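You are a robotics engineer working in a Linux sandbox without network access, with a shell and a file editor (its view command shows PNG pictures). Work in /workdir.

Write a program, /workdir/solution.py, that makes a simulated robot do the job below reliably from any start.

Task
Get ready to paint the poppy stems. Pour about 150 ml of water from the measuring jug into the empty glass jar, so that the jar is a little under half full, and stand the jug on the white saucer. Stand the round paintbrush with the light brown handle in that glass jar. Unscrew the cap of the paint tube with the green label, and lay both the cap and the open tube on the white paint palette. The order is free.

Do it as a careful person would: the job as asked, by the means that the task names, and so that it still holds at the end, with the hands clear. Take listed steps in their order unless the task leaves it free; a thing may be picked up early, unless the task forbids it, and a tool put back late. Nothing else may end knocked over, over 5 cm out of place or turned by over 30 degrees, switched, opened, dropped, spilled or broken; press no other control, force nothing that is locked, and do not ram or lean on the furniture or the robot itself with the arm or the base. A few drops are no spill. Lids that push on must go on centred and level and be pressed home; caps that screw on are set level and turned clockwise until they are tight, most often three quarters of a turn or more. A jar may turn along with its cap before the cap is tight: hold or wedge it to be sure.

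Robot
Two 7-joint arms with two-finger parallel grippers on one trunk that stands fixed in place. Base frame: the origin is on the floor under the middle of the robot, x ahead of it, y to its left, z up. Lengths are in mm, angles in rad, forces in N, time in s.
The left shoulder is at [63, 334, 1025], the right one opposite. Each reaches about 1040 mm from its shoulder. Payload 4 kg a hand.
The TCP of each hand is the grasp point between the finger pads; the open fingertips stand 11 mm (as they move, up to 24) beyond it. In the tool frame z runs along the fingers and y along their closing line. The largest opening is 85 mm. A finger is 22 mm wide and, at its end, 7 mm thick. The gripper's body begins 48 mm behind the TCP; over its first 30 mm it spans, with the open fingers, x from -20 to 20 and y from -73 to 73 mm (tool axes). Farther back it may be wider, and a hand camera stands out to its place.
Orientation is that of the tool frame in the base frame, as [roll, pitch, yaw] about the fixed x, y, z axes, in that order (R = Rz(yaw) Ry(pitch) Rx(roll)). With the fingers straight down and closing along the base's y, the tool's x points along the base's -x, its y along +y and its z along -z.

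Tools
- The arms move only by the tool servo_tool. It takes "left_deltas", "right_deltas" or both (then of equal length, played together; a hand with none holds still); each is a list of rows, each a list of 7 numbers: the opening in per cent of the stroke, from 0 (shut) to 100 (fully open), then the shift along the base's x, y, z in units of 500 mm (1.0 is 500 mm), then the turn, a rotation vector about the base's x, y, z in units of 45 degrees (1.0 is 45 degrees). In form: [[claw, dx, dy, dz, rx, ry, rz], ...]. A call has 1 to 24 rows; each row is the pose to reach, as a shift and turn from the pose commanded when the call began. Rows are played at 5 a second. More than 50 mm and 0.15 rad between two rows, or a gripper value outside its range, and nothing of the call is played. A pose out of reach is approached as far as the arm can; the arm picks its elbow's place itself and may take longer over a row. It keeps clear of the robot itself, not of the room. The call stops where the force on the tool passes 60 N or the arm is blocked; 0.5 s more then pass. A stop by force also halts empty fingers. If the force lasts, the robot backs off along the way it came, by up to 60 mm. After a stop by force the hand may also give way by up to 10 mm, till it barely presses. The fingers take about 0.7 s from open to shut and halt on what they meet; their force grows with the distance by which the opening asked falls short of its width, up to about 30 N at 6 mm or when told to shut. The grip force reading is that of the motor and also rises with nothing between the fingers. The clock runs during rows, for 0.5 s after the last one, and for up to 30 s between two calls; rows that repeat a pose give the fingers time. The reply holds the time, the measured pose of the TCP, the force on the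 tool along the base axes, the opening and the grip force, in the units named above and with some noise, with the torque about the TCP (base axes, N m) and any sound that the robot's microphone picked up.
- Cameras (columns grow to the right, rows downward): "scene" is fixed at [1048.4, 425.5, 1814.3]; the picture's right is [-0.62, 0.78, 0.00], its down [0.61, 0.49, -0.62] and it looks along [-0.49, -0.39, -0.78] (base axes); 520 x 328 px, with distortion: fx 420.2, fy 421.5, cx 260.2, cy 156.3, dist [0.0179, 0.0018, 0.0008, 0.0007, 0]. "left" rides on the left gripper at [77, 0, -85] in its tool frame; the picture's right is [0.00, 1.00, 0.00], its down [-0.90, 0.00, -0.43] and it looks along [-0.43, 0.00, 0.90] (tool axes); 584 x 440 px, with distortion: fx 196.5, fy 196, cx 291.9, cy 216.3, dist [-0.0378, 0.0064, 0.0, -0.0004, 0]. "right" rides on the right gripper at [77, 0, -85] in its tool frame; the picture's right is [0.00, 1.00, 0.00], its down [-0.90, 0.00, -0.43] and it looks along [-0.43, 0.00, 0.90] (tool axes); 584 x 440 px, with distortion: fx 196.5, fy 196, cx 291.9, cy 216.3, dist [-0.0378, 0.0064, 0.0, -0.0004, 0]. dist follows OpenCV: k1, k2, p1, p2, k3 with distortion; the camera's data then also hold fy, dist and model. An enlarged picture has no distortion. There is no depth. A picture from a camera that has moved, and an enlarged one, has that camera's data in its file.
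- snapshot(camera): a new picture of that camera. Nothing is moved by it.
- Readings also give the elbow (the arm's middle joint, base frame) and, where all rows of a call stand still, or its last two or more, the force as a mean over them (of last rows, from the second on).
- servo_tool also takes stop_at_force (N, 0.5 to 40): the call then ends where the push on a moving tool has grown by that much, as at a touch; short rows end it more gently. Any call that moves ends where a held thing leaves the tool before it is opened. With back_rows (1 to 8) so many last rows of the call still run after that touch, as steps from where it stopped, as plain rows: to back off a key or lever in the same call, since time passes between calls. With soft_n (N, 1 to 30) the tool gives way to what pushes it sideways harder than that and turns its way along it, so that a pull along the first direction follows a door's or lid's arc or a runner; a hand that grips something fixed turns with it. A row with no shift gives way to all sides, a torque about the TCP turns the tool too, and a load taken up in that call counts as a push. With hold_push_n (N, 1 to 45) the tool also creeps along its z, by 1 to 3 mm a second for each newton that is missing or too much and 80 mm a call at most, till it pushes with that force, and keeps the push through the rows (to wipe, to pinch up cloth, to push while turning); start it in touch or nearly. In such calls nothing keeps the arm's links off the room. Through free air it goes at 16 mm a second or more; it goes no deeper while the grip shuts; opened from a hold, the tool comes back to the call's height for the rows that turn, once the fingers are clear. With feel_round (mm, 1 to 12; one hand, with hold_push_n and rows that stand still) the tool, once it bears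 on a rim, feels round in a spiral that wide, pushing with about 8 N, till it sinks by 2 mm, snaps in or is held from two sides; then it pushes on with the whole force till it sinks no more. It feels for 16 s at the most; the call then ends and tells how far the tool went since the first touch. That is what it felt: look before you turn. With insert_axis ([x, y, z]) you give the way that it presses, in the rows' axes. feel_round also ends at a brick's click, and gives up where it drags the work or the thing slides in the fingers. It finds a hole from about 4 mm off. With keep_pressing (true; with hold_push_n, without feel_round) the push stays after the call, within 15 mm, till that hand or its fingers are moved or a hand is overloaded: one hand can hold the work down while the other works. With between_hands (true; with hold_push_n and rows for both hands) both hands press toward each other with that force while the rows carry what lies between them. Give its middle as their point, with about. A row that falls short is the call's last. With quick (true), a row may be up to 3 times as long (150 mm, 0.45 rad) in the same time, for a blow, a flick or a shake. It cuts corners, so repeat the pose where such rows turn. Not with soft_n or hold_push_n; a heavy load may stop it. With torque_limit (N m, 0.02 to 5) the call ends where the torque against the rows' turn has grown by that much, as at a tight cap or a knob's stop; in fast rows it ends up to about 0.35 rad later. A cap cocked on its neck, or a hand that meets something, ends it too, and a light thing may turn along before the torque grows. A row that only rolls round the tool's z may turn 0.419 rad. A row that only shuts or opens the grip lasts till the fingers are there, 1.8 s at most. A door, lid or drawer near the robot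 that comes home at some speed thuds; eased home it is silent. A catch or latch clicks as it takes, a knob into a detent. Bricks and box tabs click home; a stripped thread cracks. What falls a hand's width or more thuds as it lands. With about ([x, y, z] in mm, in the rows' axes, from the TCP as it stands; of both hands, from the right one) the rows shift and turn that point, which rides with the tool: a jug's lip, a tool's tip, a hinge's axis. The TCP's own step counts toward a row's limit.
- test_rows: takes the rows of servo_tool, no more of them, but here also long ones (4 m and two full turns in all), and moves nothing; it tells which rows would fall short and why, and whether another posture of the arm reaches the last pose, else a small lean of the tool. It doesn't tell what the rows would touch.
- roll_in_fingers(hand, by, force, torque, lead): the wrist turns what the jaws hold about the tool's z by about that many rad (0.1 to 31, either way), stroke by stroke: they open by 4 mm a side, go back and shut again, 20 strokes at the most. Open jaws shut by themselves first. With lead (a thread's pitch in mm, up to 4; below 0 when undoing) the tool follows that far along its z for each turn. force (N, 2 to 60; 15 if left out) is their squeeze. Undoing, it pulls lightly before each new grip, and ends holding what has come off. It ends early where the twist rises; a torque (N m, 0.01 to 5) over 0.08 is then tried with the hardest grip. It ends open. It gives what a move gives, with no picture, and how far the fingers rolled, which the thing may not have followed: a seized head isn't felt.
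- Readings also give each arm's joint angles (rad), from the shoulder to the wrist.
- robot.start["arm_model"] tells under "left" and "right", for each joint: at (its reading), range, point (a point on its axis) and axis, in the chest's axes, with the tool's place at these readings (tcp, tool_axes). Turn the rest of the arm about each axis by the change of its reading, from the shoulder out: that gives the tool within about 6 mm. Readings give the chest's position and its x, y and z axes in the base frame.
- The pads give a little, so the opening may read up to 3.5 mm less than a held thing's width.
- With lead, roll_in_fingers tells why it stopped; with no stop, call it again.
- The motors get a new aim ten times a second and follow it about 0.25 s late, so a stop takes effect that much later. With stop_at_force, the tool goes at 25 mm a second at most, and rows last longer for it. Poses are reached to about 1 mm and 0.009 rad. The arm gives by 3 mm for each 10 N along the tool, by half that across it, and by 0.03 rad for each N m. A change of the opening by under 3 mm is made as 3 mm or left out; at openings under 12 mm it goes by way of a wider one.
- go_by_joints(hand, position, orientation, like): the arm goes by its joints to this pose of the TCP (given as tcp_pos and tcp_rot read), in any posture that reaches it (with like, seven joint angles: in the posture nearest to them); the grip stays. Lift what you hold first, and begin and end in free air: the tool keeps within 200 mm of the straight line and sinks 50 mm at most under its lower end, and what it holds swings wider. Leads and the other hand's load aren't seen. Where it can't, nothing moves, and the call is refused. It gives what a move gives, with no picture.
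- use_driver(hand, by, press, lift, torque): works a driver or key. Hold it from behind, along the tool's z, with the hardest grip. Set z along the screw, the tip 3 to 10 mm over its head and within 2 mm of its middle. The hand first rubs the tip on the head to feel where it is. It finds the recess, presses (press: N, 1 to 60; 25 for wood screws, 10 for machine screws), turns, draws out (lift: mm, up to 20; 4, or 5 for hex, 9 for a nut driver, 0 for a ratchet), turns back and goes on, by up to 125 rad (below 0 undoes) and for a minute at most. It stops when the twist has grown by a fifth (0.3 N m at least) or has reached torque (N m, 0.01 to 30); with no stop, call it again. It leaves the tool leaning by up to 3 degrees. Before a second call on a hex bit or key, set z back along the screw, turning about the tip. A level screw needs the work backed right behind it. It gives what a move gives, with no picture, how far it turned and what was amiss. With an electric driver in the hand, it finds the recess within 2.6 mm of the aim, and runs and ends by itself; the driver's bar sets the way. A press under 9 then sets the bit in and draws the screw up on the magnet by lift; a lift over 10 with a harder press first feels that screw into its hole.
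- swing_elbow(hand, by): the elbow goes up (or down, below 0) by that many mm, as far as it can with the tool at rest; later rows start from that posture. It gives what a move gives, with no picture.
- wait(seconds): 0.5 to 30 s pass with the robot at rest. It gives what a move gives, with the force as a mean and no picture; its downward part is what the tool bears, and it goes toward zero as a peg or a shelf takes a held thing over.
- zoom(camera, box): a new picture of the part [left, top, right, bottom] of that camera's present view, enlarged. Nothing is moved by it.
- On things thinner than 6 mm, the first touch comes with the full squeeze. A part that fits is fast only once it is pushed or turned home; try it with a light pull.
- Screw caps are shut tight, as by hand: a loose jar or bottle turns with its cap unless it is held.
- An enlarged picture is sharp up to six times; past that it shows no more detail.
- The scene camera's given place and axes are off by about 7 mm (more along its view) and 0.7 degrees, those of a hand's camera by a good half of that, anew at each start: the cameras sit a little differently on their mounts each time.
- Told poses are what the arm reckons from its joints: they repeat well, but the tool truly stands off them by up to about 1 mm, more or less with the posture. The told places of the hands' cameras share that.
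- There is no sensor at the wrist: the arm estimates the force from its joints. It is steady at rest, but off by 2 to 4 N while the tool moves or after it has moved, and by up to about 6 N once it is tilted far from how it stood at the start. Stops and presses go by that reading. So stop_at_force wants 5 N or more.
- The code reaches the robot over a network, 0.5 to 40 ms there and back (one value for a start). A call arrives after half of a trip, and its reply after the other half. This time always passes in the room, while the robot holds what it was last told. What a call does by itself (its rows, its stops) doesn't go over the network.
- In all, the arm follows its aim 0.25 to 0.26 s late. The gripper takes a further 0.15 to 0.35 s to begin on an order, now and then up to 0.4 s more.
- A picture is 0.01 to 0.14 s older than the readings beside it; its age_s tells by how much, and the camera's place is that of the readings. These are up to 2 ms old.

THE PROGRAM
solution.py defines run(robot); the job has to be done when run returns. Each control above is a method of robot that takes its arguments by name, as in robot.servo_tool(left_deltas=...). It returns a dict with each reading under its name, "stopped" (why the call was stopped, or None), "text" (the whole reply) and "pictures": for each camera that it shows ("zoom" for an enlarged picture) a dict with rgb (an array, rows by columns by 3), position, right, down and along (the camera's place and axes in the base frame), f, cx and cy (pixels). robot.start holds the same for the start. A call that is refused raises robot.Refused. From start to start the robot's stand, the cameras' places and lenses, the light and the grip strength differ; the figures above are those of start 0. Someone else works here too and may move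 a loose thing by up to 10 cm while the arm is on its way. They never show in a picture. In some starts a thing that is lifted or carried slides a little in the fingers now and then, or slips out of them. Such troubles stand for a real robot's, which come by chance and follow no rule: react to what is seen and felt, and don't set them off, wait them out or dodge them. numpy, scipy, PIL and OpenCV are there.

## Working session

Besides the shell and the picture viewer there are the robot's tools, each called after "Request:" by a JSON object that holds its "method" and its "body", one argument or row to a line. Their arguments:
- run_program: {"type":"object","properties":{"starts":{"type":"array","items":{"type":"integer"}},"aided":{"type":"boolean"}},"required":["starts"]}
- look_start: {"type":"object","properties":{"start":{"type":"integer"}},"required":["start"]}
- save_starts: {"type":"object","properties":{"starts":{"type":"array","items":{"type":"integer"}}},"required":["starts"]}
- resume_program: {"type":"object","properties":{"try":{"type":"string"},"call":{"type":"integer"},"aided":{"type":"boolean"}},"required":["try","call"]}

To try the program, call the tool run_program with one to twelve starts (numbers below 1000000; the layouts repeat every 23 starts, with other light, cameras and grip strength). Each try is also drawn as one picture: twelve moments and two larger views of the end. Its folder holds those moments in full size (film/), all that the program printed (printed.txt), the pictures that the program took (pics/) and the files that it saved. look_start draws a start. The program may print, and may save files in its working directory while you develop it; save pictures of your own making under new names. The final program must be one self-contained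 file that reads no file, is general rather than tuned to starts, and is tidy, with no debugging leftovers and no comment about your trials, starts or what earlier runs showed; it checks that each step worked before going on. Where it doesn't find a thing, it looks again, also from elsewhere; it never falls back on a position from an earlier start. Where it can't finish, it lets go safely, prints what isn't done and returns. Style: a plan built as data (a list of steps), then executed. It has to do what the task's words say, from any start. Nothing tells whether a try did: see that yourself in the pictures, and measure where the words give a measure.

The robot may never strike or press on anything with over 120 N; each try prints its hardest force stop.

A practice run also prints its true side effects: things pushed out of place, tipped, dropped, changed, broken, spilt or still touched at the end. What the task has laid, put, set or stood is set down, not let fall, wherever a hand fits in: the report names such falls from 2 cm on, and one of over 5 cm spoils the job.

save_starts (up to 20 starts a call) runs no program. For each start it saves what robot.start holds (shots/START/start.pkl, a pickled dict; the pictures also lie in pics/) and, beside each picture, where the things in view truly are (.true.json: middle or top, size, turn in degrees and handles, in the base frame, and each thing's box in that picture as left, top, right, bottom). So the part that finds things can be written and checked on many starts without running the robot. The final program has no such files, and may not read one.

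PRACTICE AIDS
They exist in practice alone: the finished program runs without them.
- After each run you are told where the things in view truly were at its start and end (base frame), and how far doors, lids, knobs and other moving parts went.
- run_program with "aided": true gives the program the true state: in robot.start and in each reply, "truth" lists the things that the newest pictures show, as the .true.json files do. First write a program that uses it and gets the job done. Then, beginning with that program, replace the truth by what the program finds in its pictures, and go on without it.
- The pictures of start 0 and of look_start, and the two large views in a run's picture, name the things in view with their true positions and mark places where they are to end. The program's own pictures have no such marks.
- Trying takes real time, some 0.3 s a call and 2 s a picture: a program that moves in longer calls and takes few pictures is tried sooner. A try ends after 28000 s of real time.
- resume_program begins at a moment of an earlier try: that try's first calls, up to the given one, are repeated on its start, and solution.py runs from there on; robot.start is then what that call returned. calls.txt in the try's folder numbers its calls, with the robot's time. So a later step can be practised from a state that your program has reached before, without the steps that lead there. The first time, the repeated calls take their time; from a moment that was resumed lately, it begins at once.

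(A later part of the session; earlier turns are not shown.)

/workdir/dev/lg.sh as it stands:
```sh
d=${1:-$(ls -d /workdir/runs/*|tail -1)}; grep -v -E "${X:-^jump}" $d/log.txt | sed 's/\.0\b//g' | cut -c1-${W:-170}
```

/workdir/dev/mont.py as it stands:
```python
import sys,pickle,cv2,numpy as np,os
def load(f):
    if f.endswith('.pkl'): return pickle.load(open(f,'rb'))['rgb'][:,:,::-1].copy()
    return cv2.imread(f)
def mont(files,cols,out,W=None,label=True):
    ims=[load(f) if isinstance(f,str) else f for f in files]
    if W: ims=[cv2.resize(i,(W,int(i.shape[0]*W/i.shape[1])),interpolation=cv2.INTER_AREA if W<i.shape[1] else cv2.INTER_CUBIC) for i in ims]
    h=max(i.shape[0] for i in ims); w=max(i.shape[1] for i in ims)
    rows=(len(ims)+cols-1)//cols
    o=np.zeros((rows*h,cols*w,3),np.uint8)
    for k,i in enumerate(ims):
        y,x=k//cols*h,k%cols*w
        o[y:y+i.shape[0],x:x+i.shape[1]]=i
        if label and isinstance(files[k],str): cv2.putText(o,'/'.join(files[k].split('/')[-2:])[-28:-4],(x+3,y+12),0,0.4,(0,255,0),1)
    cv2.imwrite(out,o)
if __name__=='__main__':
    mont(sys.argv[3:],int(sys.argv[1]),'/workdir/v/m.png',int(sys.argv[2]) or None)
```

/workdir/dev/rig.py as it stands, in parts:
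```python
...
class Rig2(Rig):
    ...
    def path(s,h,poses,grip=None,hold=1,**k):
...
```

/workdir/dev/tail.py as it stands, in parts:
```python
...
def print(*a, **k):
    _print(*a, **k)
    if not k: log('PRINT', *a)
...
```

Request:
{"method": "run_program", "body": {
  "starts": [11,12],
  "aided": true
}}

```text
start 11: the program ran to its end; ended at 225 s after 52 calls; force stops 0; side effects: tube green is still touched; tube green/cap is still touched; picture: runs/027_start11/film.png
truly, at the start (base frame, mm): measuring jug middle [530.0, -295.0, 822.0], turned -90.0 degrees; glass jar middle [590.0, -160.0, 802.0], turned -90.0 degrees; saucer middle [730.0, -410.0, 760.0], turned -90.0 degrees; round paintbrush middle [528.0, -26.0, 769.0], turned 168.0 degrees; sap green paint tube middle [461.0, -143.0, 757.0], turned 1.0 degrees; paint palette middle [467.0, 366.0, 765.0], turned -84.0 degrees; poppy page middle [539.0, 69.0, 765.0], turned to -0.0 degrees (shut 0.0, open 160.0); sketchbook middle [533.0, 80.0, 761.0], turned -61.0 degrees; tube cap middle [460.0, -104.0, 759.0], turned 1.0 degrees
truly, at the end (base frame, mm): measuring jug middle [530.0, -295.0, 822.0], turned -90.0 degrees; glass jar middle [590.0, -160.0, 802.0], turned -90.0 degrees; saucer middle [730.0, -410.0, 760.0], turned -90.0 degrees; round paintbrush middle [528.0, -26.0, 769.0], turned 168.0 degrees; sap green paint tube middle [519.0, 8.0, 922.0], turned 0.0 degrees; paint palette middle [467.0, 366.0, 765.0], turned -84.0 degrees; tube cap middle [515.0, 106.0, 983.0], turned -54.0 degrees; poppy page middle [539.0, 69.0, 765.0], turned to -0.0 degrees (shut 0.0, open 160.0); sketchbook middle [533.0, 80.0, 761.0], turned -61.0 degrees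; orange paint tube middle [737.0, 105.0, 754.0], turned -82.0 degrees; violet paint tube middle [712.0, 175.0, 760.0], turned 6.0 degrees; lemon yellow paint tube middle [752.0, 94.0, 757.0], turned -80.0 degrees; deep yellow paint tube middle [757.0, 77.0, 755.0], turned -75.0 degrees; tube cap middle [708.0, 213.0, 762.0], turned 6.0 degrees; terracotta water pot middle [695.0, 280.0, 795.0], turned -90.0 degrees; cobalt blue paint tube middle [739.0, 178.0, 765.0], turned -41.0 degrees
truly, parts that move: poppy page turns from 0 (shut) to 160 (open) degrees: -0 at the start, -0 to -0 on the way, -0 at the end; bamboo slats turns from 62 (shut) to 0 (open) degrees: 62.3 at the start, 62.3 to 62.3 on the way, 62.3 at the end; bamboo slats turns from 115 (shut) to 0 (open) degrees: 115.5 at the start, 115.5 to 115.5 on the way, 115.5 at the end; bamboo slats turns from 30 (shut) to 0 (open) degrees: 2.3 at the start, 2.3 to 2.3 on the way, 2.3 at the end; bamboo slats turns from 30 (shut) to 0 (open) degrees: -0 at the start, -0 to -0 on the way, -0 at the end
[0.5495312213897705, 0.5783782601356506] (array([ 0.35100674, -0.04293923, -1.86968091]), array([-3.04471075, -1.32832314,  1.87715308]))

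start 12: the program ran to its end; ended at 227 s after 52 calls; force stops 0; side effects: tube green is still touched; tube green/cap is still touched; picture: runs/027_start12/film.png
truly, at the start (base frame, mm): measuring jug middle [530.0, -345.0, 822.0], turned -90.0 degrees; glass jar middle [590.0, -210.0, 802.0], turned -90.0 degrees; saucer middle [730.0, -460.0, 760.0], turned -90.0 degrees; round paintbrush middle [528.0, -76.0, 769.0], turned 168.0 degrees; sap green paint tube middle [461.0, -193.0, 757.0], turned 1.0 degrees; paint palette middle [467.0, 316.0, 765.0], turned -84.0 degrees; poppy page middle [539.0, 19.0, 765.0], turned to -0.0 degrees (shut 0.0, open 160.0); sketchbook middle [533.0, 30.0, 761.0], turned -61.0 degrees; tube cap middle [460.0, -154.0, 759.0], turned 1.0 degrees
truly, at the end (base frame, mm): measuring jug middle [530.0, -345.0, 822.0], turned -90.0 degrees; glass jar middle [590.0, -210.0, 802.0], turned -90.0 degrees; saucer middle [730.0, -460.0, 760.0], turned -90.0 degrees; round paintbrush middle [528.0, -76.0, 769.0], turned 168.0 degrees; sap green paint tube middle [519.0, 5.0, 922.0], turned 0.0 degrees; paint palette middle [467.0, 316.0, 765.0], turned -84.0 degrees; tube cap middle [517.0, 101.0, 987.0], turned -54.0 degrees; poppy page middle [539.0, 19.0, 765.0], turned to -0.0 degrees (shut 0.0, open 160.0); sketchbook middle [533.0, 30.0, 761.0], turned -61.0 degrees; violet paint tube middle [712.0, 125.0, 760.0], turned 6.0 degrees; orange paint tube middle [737.0, 55.0, 754.0], turned -82.0 degrees; terracotta water pot middle [695.0, 230.0, 795.0], turned -90.0 degrees; lemon yellow paint tube middle [752.0, 44.0, 757.0], turned -80.0 degrees; deep yellow paint tube middle [757.0,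 27.0, 755.0], turned -75.0 degrees; tube cap middle [709.0, 163.0, 762.0], turned 6.0 degrees; mauve paint tube middle [748.0, 105.0, 767.0], turned -51.0 degrees
truly, parts that move: poppy page turns from 0 (shut) to 160 (open) degrees: -0 at the start, -0 to -0 on the way, -0 at the end; wooden paint box lid turns from 0 (shut) to 112 (open) degrees: 112 at the start, 112 to 112 on the way, 112 at the end; bamboo slats turns from 62 (shut) to 0 (open) degrees: 62.3 at the start, 62.3 to 62.3 on the way, 62.3 at the end; bamboo slats turns from 30 (shut) to 0 (open) degrees: 2.3 at the start, 2.3 to 2.3 on the way, 2.3 at the end
[0.5923150777816772, 0.6326018571853638] (array([0.55768576, 0.48979149, 0.3283254 ]), array([-1.45881942, -0.88986172,  1.27497788]))
```

```bash
cd /workdir; for d in runs/027*; do bash dev/lg.sh $d; done; python3 dev/mont.py 6 260 runs/027_start11/01[2-9]*_r.pkl runs/027_start12/01[2-9]*_r.pkl
```

```text
look_round 0 cpu 0
take_tube 72.4 cpu 29
  see 010_take_tube_r paint tube True 0.7 shift 1.2 err [-0.1 -0.1  4.2] 0.2
  see 011_take_tube_r paint tube True 0.7 shift 0.7 err [-0.4 -0.7  3.3] 0.4
  grip right 17 19.6 7.8
  inhand 119.4  tube [-15, 1, 18] z 796 2 87 gap 19.6 8.2
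unscrew_cap 119.4 cpu 29
PRINT [0.5495312213897705, 0.5783782601356506] (array([ 0.35100674, -0.04293923, -1.86968091]), array([-3.04471075, -1.32832314,  1.87715308]))
  roll ]|fingers rolled: -11.345|strokes: 4|stopped: it has come off its thread and is still held gaps 12.6 19.2 9.4
F 19.2 9.8
F 19.2 9.7
F 19.2 9.8
F 19.2 9.7
look_round 0 cpu 0
take_tube 72.4 cpu 29
  see 010_take_tube_r paint tube True 0.7 shift 1 err [ 1.6 -0.2  4.4] 0.3
  see 011_take_tube_r paint tube True 0.69 shift 0.5 err [ 2.1 -0.4  4.4] 0.5
  grip right 17 19.5 5.5
  inhand 119.7  tube [-16, 1, 15] z 797 2 87 gap 19.5 5.8
unscrew_cap 119.7 cpu 29
PRINT [0.5923150777816772, 0.6326018571853638] (array([0.55768576, 0.48979149, 0.3283254 ]), array([-1.45881942, -0.88986172,  1.27497788]))
  roll ]|fingers rolled: -11.345|strokes: 4|stopped: it has come off its thread and is still held gaps 12.5 19.5 5.7
F 19.5 5.2
F 19.5 6
F 19.5 5.5
F 19.5 5.3
```

View /workdir/v/m.png

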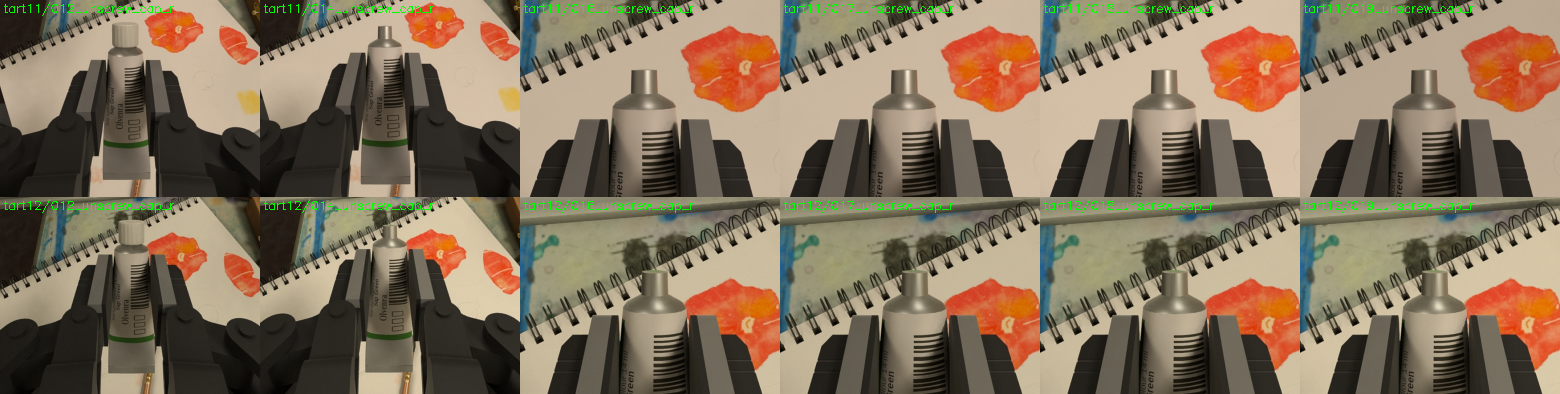

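```bash
cd /workdir; ls runs/014_start5 | tr '\n' ' '; python3 dev/mont.py 5 312 runs/014_start{3,4,5,6,8}/*rolled*.pkl runs/014_start{3,4,5,6,8}/*off*.pkl; grep -h -E "^IN .* tube " runs/014_start{5,6}/log.txt | cut -c1-100
```

```text
calls.txt capleft.pkl capview.pkl film film.png jarend.pkl jugat.pkl jugend.pkl jugpre.pkl jugshut.pkl jugtop.pkl log.txt off.pkl oncap.pkl pics printed.txt rolled.pkl sl0.pkl sl1.pkl sl2.pkl sl3.pkl solution.py sr0.pkl sr1.pkl sr2.pkl sr3.pkl sr4.pkl tubeheld.pkl tubepre.pkl tubeshown.pkl tubetop.pkl IN shut 158.7  tube [15.0, 0.0, 16.0] 1.0 87 z 757.0 gap 20.0 9.2
IN lift 160.2  tube [14.0, 0.0, 16.0] 1.0 87 z 796.0 gap 20.0 9.1
IN lift2 161.9  tube [15.0, -0.0, 16.0] 1.0 87 z 917.0 gap 20.0 8.6
IN shown 164.9  tube [15.0, 1.0, 16.0] 0.0 52 z 928.0 gap 20.0 8.5
IN rolled 224.2  tube [14.0, 0.0, 16.0] 0.0 52 z 929.0 gap 20.0 9.0
IN off 226.7  tube [14.0, 0.0, 16.0] 0.0 52 z 929.0 gap 20.0 8.4
IN shut 157.6  tube [14.0, 0.0, 16.0] 1.0 87 z 757.0 gap 19.9 10.2
IN lift 159.2  tube [15.0, -0.0, 17.0] 1.0 87 z 796.0 gap 19.9 10.6
IN lift2 160.9  tube [15.0, -0.0, 17.0] 1.0 87 z 917.0 gap 19.9 10.6
IN shown 163.9  tube [14.0, -0.0, 16.0] 0.0 52 z 928.0 gap 19.9 10.2
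IN rolled 224.4  tube [15.0, -0.0, 16.0] 0.0 52 z 930.0 gap 19.9 10.8
IN off 227.0  tube [15.0, -0.0, 16.0] 0.0 52 z 930.0 gap 19.9 10.4
IN over 249.2  tube [17.0, -0.0, 16.0] -35.0 87 z 860.0 gap 19.7 9.7
IN down 252.1  tube [16.0, 0.0, 17.0] -35.0 87 z 770.0 gap 19.7 9.8
```

View /workdir/v/m.png

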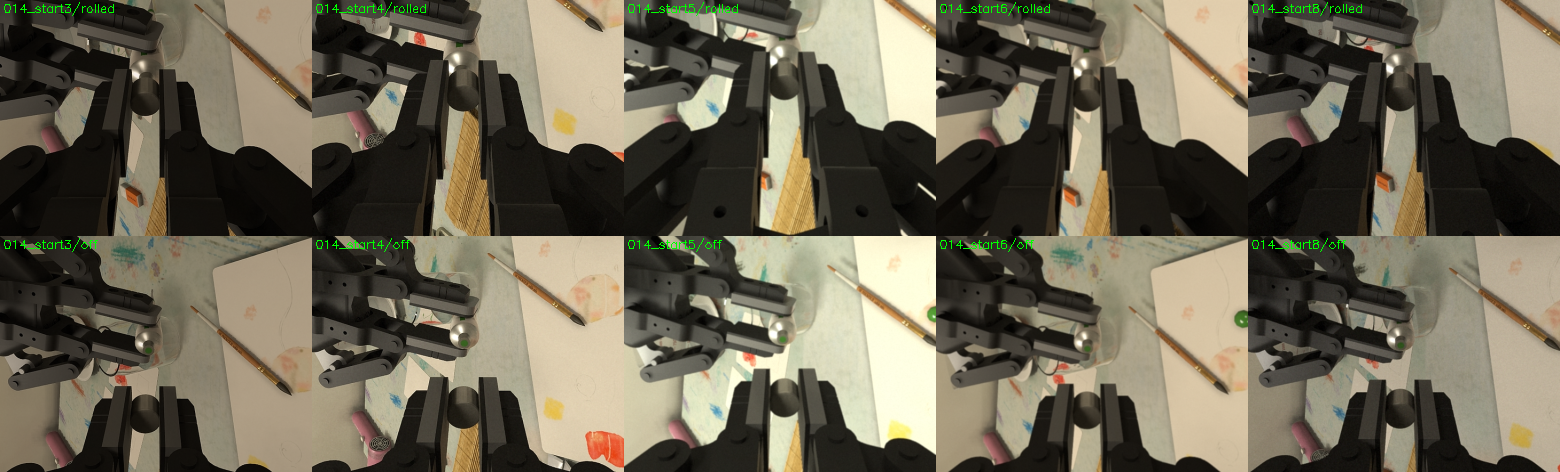

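```bash
cd /workdir; ls runs/027_start11/film; python3 - <<'E'
import cv2,glob
ims=[]
for r in ('027_start11','027_start12'):
    for f in sorted(glob.glob(f'/workdir/runs/{r}/film/*'))[-2:]:
        im=cv2.imread(f); print(f,im.shape); ims.append(im)
import sys; sys.path.insert(0,'dev')
from mont import mont
mont(ims,2,'v/m.png',780)
E
```

```text
00_0s.png
01_9s.png
02_33s.png
03_40s.png
04_66s.png
05_72s.png
06_110s.png
07_118s.png
08_140s.png
09_188s.png
10_216s.png
11_225s.png
/workdir/runs/027_start11/film/10_216s.png (400, 640, 3)
/workdir/runs/027_start11/film/11_225s.png (400, 640, 3)
/workdir/runs/027_start12/film/10_218s.png (400, 640, 3)
/workdir/runs/027_start12/film/11_227s.png (400, 640, 3)
```

View /workdir/v/m.png

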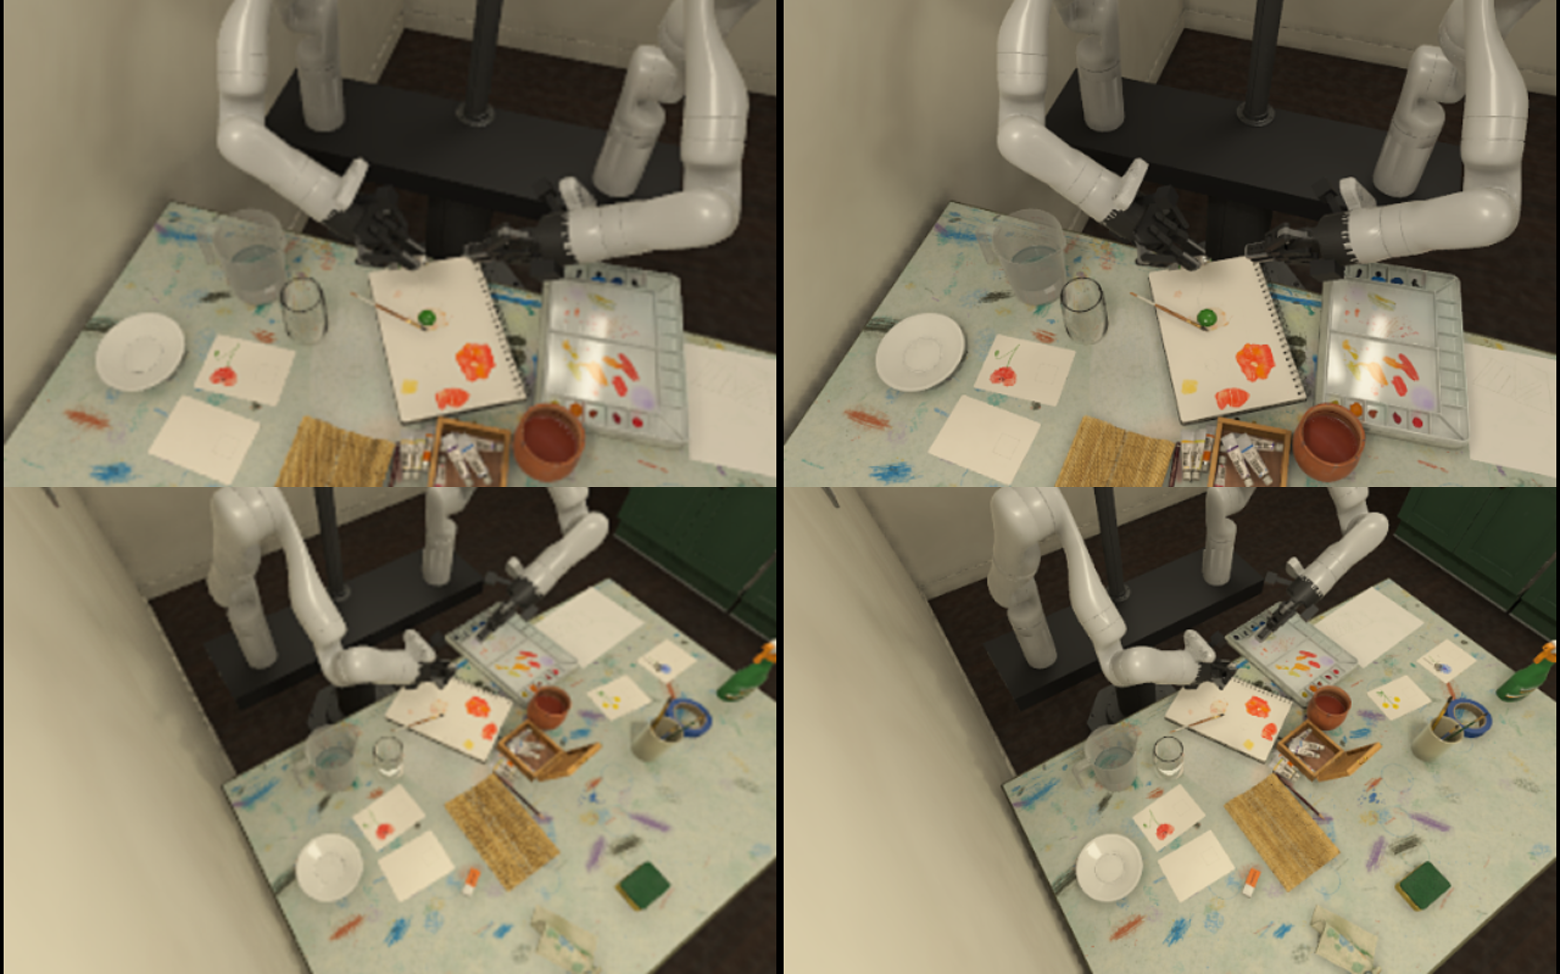

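```bash
cd /workdir; grep -n -B3 roll runs/027_start11/calls.txt; cat > solution.py <<'E'
import numpy as np
from scipy.spatial.transform import Rotation
def run(robot):
    out=open('log.txt','w')
    o=robot.start; R=Rotation.from_euler('xyz',o['left_tcp_rot']).as_matrix(); z=R[:,2]
    def st(tag,o):
        t=[t['centre'] for t in o.get('truth',[]) if 'green' in t['name']]
        print(tag,o['t'],'L',o['left_tcp_pos'],o['left_finger_gap'],o['left_force'],'R',o['right_finger_gap'],o['right_finger_force'],o['right_force'],t[:1],o['stopped'],file=out,flush=True)
    st('s',o)
    st('shut',robot.servo_tool(left_deltas=[[0,0,0,0,0,0,0]]*3))
    for k in range(6):
        st(k,robot.servo_tool(left_deltas=[[0,*(z*2/500*s),0,0,0] for s in (.5,1,1)]))
    st('w',robot.wait(seconds=3))
    st('open',robot.servo_tool(left_deltas=[[25,0,0,0,0,0,0]]*3))
    st('r',robot.servo_tool(right_deltas=[[20,0,0,1/500,0,0,0]]*3))
    st('w',robot.wait(seconds=3))
E
```

```text
38-38 140.8 s zoom
39-39 142.0 s servo_tool
40-40 143.9 s servo_tool
41:41 188.1 s roll_in_fingers
```

Request:
{"method": "resume_program", "body": {
  "try": "027_start11",
  "call": 40,
  "aided": true
}}

```text
start 11: the program ran to its end; ended at 162 s after 11 calls; force stops 0; side effects: tube green is still touched; picture: runs/028_start11/film.png
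truly, at the start (base frame, mm): measuring jug middle [530.0, -295.0, 822.0], turned -90.0 degrees; glass jar middle [590.0, -160.0, 802.0], turned -90.0 degrees; saucer middle [730.0, -410.0, 760.0], turned -90.0 degrees; round paintbrush middle [528.0, -26.0, 769.0], turned 168.0 degrees; sap green paint tube middle [461.0, -143.0, 757.0], turned 1.0 degrees; paint palette middle [467.0, 366.0, 765.0], turned -84.0 degrees; poppy page middle [539.0, 69.0, 765.0], turned to -0.0 degrees (shut 0.0, open 160.0); sketchbook middle [533.0, 80.0, 761.0], turned -61.0 degrees; tube cap middle [460.0, -104.0, 759.0], turned 1.0 degrees
truly, at the end (base frame, mm): measuring jug middle [530.0, -295.0, 822.0], turned -90.0 degrees; glass jar middle [590.0, -160.0, 802.0], turned -90.0 degrees; saucer middle [730.0, -410.0, 760.0], turned -90.0 degrees; round paintbrush middle [528.0, -26.0, 769.0], turned 168.0 degrees; sap green paint tube middle [520.0, 1.0, 916.0], turned 2.0 degrees; paint palette middle [467.0, 366.0, 765.0], turned -84.0 degrees; tube cap middle [519.0, 31.0, 940.0], turned 2.0 degrees; poppy page middle [539.0, 69.0, 765.0], turned to -0.0 degrees (shut 0.0, open 160.0); sketchbook middle [533.0, 80.0, 761.0], turned -61.0 degrees; orange paint tube middle [737.0, 105.0, 754.0], turned -82.0 degrees; violet paint tube middle [712.0, 175.0, 760.0], turned 6.0 degrees; lemon yellow paint tube middle [752.0, 94.0, 757.0], turned -80.0 degrees; deep yellow paint tube middle [757.0, 77.0, 755.0], turned -75.0 degrees; tube cap middle [754.0, 133.0, 760.0], turned 97.0 degrees; mauve paint tube middle [748.0, 155.0, 767.0], turned -51.0 degrees; tube cap middle [708.0, 213.0, 762.0], turned 6.0 degrees
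truly, parts that move: poppy page turns from 0 (shut) to 160 (open) degrees: -0 at the start, -0 to -0 on the way, -0 at the end; wooden paint box lid turns from 0 (shut) to 112 (open) degrees: 112 at the start, 112 to 112 on the way, 112 at the end; bamboo slats turns from 62 (shut) to 0 (open) degrees: 62.3 at the start, 62.3 to 62.3 on the way, 62.3 at the end; bamboo slats turns from 115 (shut) to 0 (open) degrees: 115.5 at the start, 115.5 to 115.5 on the way, 115.5 at the end; bamboo slats turns from 30 (shut) to 0 (open) degrees: 2.3 at the start, 2.3 to 2.3 on the way, 2.3 at the end; bamboo slats turns from 30 (shut) to 0 (open) degrees: -0 at the start, -0 to -0 on the way, -0 at the end
```

```bash
cd /workdir; cat $(ls -d runs/*|tail -1)/log.txt
```

```text
s 143.9 L [517.4, 51.2, 951.0] 30.3 [0.7, -0.4, 1.8] R 19.6 8.1 [-0.1, -1.7, 0.7] [[519.0, 7.0, 919.0]] None
shut 145.4 L [517.5, 51.2, 951.1] 12.6 [0.6, -1.1, 1.5] R 19.6 7.4 [-0.1, -1.8, 0.9] [[519.0, 7.0, 919.0]] None
0 146.5 L [517.8, 49.7, 950.2] 12.6 [0.9, 1.8, 2.5] R 19.6 7.8 [-0.5, -4.1, 0.2] [[519.0, 5.0, 918.0]] None
1 147.6 L [518.0, 49.0, 949.7] 12.6 [0.6, 2.5, 2.9] R 19.6 8.2 [-0.2, -4.5, -0.5] [[519.0, 5.0, 918.0]] None
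2 148.8 L [518.1, 48.0, 948.7] 12.6 [0.5, 3.6, 4.4] R 19.6 8.0 [-0.4, -6.1, -1.4] [[520.0, 4.0, 917.0]] None
3 149.9 L [518.6, 47.1, 948.4] 12.6 [-0.1, 4.2, 4.8] R 19.6 7.8 [0.1, -7.2, -2.2] [[520.0, 3.0, 916.0]] None
4 151.0 L [519.1, 45.7, 947.7] 12.6 [-0.9, 5.1, 5.4] R 19.6 7.4 [0.3, -8.1, -3.2] [[521.0, 2.0, 916.0]] None
5 152.6 L [518.7, 44.6, 947.0] 12.6 [-0.4, 5.1, 5.9] R 19.6 10.3 [0.9, -8.1, -3.9] [[520.0, 0.0, 915.0]] None
w 156.1 L [518.7, 44.6, 947.0] 12.6 [-0.6, 5.1, 6.0] R 19.6 10.3 [0.8, -8.1, -3.9] [[520.0, 0.0, 915.0]] None
open 157.6 L [519.2, 43.9, 946.3] 21.5 [1.1, 4.2, 4.4] R 19.6 11.0 [0.6, -8.2, -3.8] [[520.0, 1.0, 915.0]] None
r 158.7 L [519.4, 44.0, 946.6] 21.5 [1.0, 4.4, 5.5] R 19.6 10.8 [0.4, -8.3, -4.5] [[520.0, 1.0, 916.0]] None
w 162.2 L [519.4, 44.0, 946.7] 21.5 [1.3, 4.3, 5.2] R 19.6 10.6 [0.4, -8.2, -4.7] [[520.0, 1.0, 916.0]] None
```

```bash
cd /workdir; cat > dev/gx3.py <<'E'
def run(robot):
    out=open('log.txt','w')
    def g(w,n=1,dz=0):
        return robot.servo_tool(right_deltas=[[w/.85,0,0,dz/500,0,0,0]]*n)
    g(32,2,3.5)
    for (pre,ws,n) in PROTO:
        r=f"{pre}>{ws}:"
        for k in range(n):
            t0=g(pre,2)['t']
            o=robot.servo_tool(right_deltas=[[w/.85,0,0,0,0,0,0] for w in ws],left_deltas=[[100,0,0,(10*((i+1)%2))/500,0,0,0] for i in range(len(ws))]); t1=o['t']; r+=f" | {t1-t0:.1f}s {o['right_finger_gap']}/{o['right_finger_force']:.1f}"
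            o=g(ws[-1],4); r+=f" {o['right_finger_gap']}/{o['right_finger_force']:.1f}"
            if o['right_finger_gap']<18.8: print(r,file=out,flush=True); return
        print(r,file=out,flush=True)
E
(echo "PROTO=[(26,[18,19.2],6),(26,[18,18,19.4,19.4],6),(26,[18,17.3],6),(26,[18.5,17.4],6)]"; cat dev/gx3.py) > solution.py
```

```text
(no output)
```

Request:
{"method": "resume_program", "body": {
  "try": "018_start11",
  "call": 84
}}

```text
start 11: the program ran to its end; ended at 311 s after 73 calls; force stops 0; side effects: tube green is still touched; picture: runs/029_start11/film.png
truly, at the start (base frame, mm): measuring jug middle [530.0, -295.0, 822.0], turned -90.0 degrees; glass jar middle [590.0, -160.0, 802.0], turned -90.0 degrees; saucer middle [730.0, -410.0, 760.0], turned -90.0 degrees; round paintbrush middle [528.0, -26.0, 769.0], turned 168.0 degrees; sap green paint tube middle [461.0, -143.0, 757.0], turned 1.0 degrees; paint palette middle [467.0, 366.0, 765.0], turned -84.0 degrees; poppy page middle [539.0, 69.0, 765.0], turned to -0.0 degrees (shut 0.0, open 160.0); sketchbook middle [533.0, 80.0, 761.0], turned -61.0 degrees; tube cap middle [460.0, -104.0, 759.0], turned 1.0 degrees
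truly, at the end (base frame, mm): measuring jug middle [719.0, -398.0, 834.0], turned 135.0 degrees; glass jar middle [590.0, -160.0, 802.0], turned -90.0 degrees; saucer middle [730.0, -410.0, 760.0], turned -90.0 degrees; round paintbrush middle [528.0, -26.0, 769.0], turned 168.0 degrees; sap green paint tube middle [462.0, -141.0, 757.0], turned 2.0 degrees; paint palette middle [467.0, 366.0, 765.0], turned -84.0 degrees; tube cap middle [460.0, -103.0, 759.0], turned 2.0 degrees; poppy page middle [539.0, 69.0, 765.0], turned to -0.0 degrees (shut 0.0, open 160.0); sketchbook middle [533.0, 80.0, 761.0], turned -61.0 degrees; poppy study card middle [700.0, -230.0, 750.0], turned -86.0 degrees; palette lid middle [466.0, 362.0, 754.0], turned -84.0 degrees; deep yellow paint tube middle [757.0, 77.0, 755.0], turned -75.0 degrees; orange paint tube middle [737.0, 105.0, 754.0], turned -82.0 degrees; lemon yellow paint tube middle [752.0, 94.0, 757.0], turned -80.0 degrees; blank watercolour card middle [830.0, -240.0, 750.0], turned -93.0 degrees; tube cap middle [754.0, 133.0, 760.0], turned 97.0 degrees
truly, parts that move: poppy page turns from 0 (shut) to 160 (open) degrees: -0 at the start, -0 to -0 on the way, -0 at the end
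```

```bash
cd /workdir; cat $(ls -d runs/*|tail -1)/log.txt
```

```text
26>[18, 19.2]: | 1.4s 20.0/1.7 20.0/1.7 | 1.4s 20.0/0.1 20.0/0.6 | 1.4s 20.0/3.3 20.0/2.9 | 1.4s 20.0/0.9 20.0/0.8 | 1.4s 20.0/3.2 20.0/2.7 | 1.4s 20.0/3.9 20.0/3.9
26>[18, 18, 19.4, 19.4]: | 1.4s 20.0/3.8 20.0/3.9 | 1.3s 20.0/4.1 20.0/4.8 | 1.3s 20.0/4.5 20.0/4.4 | 1.3s 20.0/4.1 20.0/4.0 | 1.3s 20.0/4.1 20.0/4.3 | 1.3s 20.0/2.8 20.0/3.0
26>[18, 17.3]: | 1.4s 20.0/7.2 20.0/6.7 | 1.4s 20.0/7.8 20.0/8.0 | 1.4s 20.0/7.9 20.0/8.1 | 1.4s 20.0/8.3 20.0/8.4 | 1.4s 20.0/8.0 20.0/8.3 | 0.9s 20.0/8.0 20.0/7.4
26>[18.5, 17.4]: | 0.9s 20.0/8.6 20.0/8.6 | 1.0s 20.0/7.8 20.0/8.2 | 1.4s 20.0/8.3 20.0/8.4 | 0.9s 20.0/8.3 20.0/8.3 | 0.9s 20.0/8.1 20.0/7.9 | 0.9s 20.0/8.5 20.0/8.2
```

```bash
cd /workdir && wc -l src/*.py dev/*.py && cat src/a_geometry.py src/b_view.py
```

```text
    90 src/a_geometry.py
    41 src/b_view.py
   264 src/c_shapes.py
    82 src/d_calib.py
   195 src/e_robot.py
   124 src/f_studio.py
   328 src/g_steps.py
    70 dev/base.py
    53 dev/cal.py
    21 dev/e1.py
   126 dev/e10.py
    18 dev/e2.py
    15 dev/e3.py
    21 dev/e4.py
    19 dev/e5.py
    44 dev/e6.py
   101 dev/e7.py
    16 dev/e8.py
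    24 dev/e9.py
     9 dev/f1.py
     5 dev/f2.py
    16 dev/f3.py
    10 dev/gx.py
    11 dev/gx2.py
    13 dev/gx3.py
    24 dev/kin.py
    32 dev/lib.py
    17 dev/mont.py
    53 dev/rig.py
     1 dev/start.py
    76 dev/tail.py
    32 dev/tools.py
     7 dev/vol.py
  1958 total
"""Get ready to paint: fill the jar, stand the jug and the brush, open the green tube.

Lengths are in mm, angles in degrees (joint angles in rad), volumes in ml.
A pose is a 4 x 4 matrix; unless said otherwise it is given in the base frame.
"""
from dataclasses import dataclass
from typing import Callable

import cv2
import numpy as np
from scipy.optimize import brentq, least_squares
from scipy.spatial.transform import Rotation


class Failed(Exception):
    """A step did not work; the text says what was seen or felt."""


# ---------------------------------------------------------------- geometry

X, Y, Z = np.eye(3)


def unit(v):
    return np.asarray(v, float) / np.linalg.norm(v)


def heading(angle):
    a = np.radians(angle)
    return np.stack([np.cos(a), np.sin(a), 0 * a], -1)


def azimuth(v):
    return np.degrees(np.arctan2(v[1], v[0]))


def pose(position=(0, 0, 0), axes=np.eye(3)):
    position, axes = np.asarray(position, float), np.asarray(axes, float)
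    out = np.zeros(np.broadcast_shapes(position.shape[:-1], axes.shape[:-2]) + (4, 4))
    out[..., :3, :3], out[..., :3, 3], out[..., 3, 3] = axes, position, 1
    return out


def turn(vector):
    return pose(axes=Rotation.from_rotvec(vector, degrees=True).as_matrix())


def nudge(change):
    """The pose for a shift (three numbers) and a turn (three more)."""
    return pose(change[..., :3]) @ turn(change[..., 3:6])


def frame(position, z, x):
    """The pose with this z axis whose x axis points as nearly as it can along x."""
    z = unit(z)
    x = unit(x - z * np.dot(x, z))
    return pose(position, np.column_stack([x, np.cross(z, x), z]))


def place(p):
    return p[..., :3, 3]


def yaw(p):
    return azimuth(p[:3, 0])


def carry(p, points):
    return np.asarray(points, float) @ np.swapaxes(p[..., :3, :3], -1, -2) + (
        place(p)[..., None, :] if p.ndim > 2 else place(p))


def difference(a, b):
    """The shift and the rotation vector, in base axes, that lead from pose a to pose b."""
    spin = Rotation.from_matrix(b[:3, :3] @ a[:3, :3].T).as_rotvec(degrees=True)
    return place(b) - place(a), spin


def apart(a, b):
    """The horizontal distance between two points."""
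    return float(np.hypot(*(np.asarray(a) - b)[:2]))


def hand_down(position, camera_side, lean=0, toward=0):
    """A tool pose with the fingers down, or leaning so that they point toward an azimuth."""
    down = frame((0, 0, 0), -Z, heading(camera_side))
    return pose(position) @ turn(lean * heading(toward - 90)) @ down


inverse = np.linalg.inv


# ---------------------------------------------------------------- pictures

# The channels of View.image are logarithms, so differences don't depend on light or colour cast.
CHANNELS = np.array([[1 / 3, 1 / 3, 1 / 3], [1, -1, 0], [0.5, 0.5, -1]], np.float32)
LIGHTER, REDDER, YELLOWER = np.eye(3)


class View:
    """A picture without distortion, and the pose of the hand whose camera took it."""

    def __init__(self, picture, tool, mount_error):
        colours = np.log(picture["rgb"].astype(np.float32) + 12) @ CHANNELS.T
        self.image = cv2.GaussianBlur(colours, (0, 0), 1.0)
        self.focal, self.centre = picture["f"], np.array([picture["cx"], picture["cy"]])
        axes = np.column_stack([picture[k] for k in ("right", "down", "along")])
        self.tool, self.mount = tool, inverse(tool) @ pose(picture["position"], axes)
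        self.correct(mount_error)

    def correct(self, mount_error):
        self.camera = self.tool @ self.mount @ nudge(mount_error)

    def project(self, points):
        local = (points - place(self.camera)) @ self.camera[:3, :3]
        return self.centre + self.focal * local[..., :2] / np.maximum(local[..., 2:], 1)

    def rays(self, pixels):
        local = np.c_[(pixels - self.centre) / self.focal, np.ones(len(pixels))]
        return local @ self.camera[:3, :3].T / np.linalg.norm(local, axis=1, keepdims=True)

    def sample(self, points):
        """The colours at a 2-D array of points; NaN where a point is out of the picture."""
        pixels = self.project(points).clip(-9, 9999).astype(np.float32)
        return cv2.remap(self.image, pixels, None, cv2.INTER_LINEAR, borderValue=(np.nan,) * 3)


def grid(centre, half, step):
    """A level square of points; x grows along its rows and y down its columns."""
    steps = np.arange(-half, half, step)
    return centre + steps[None, :, None] * X + steps[:, None, None] * Y
```

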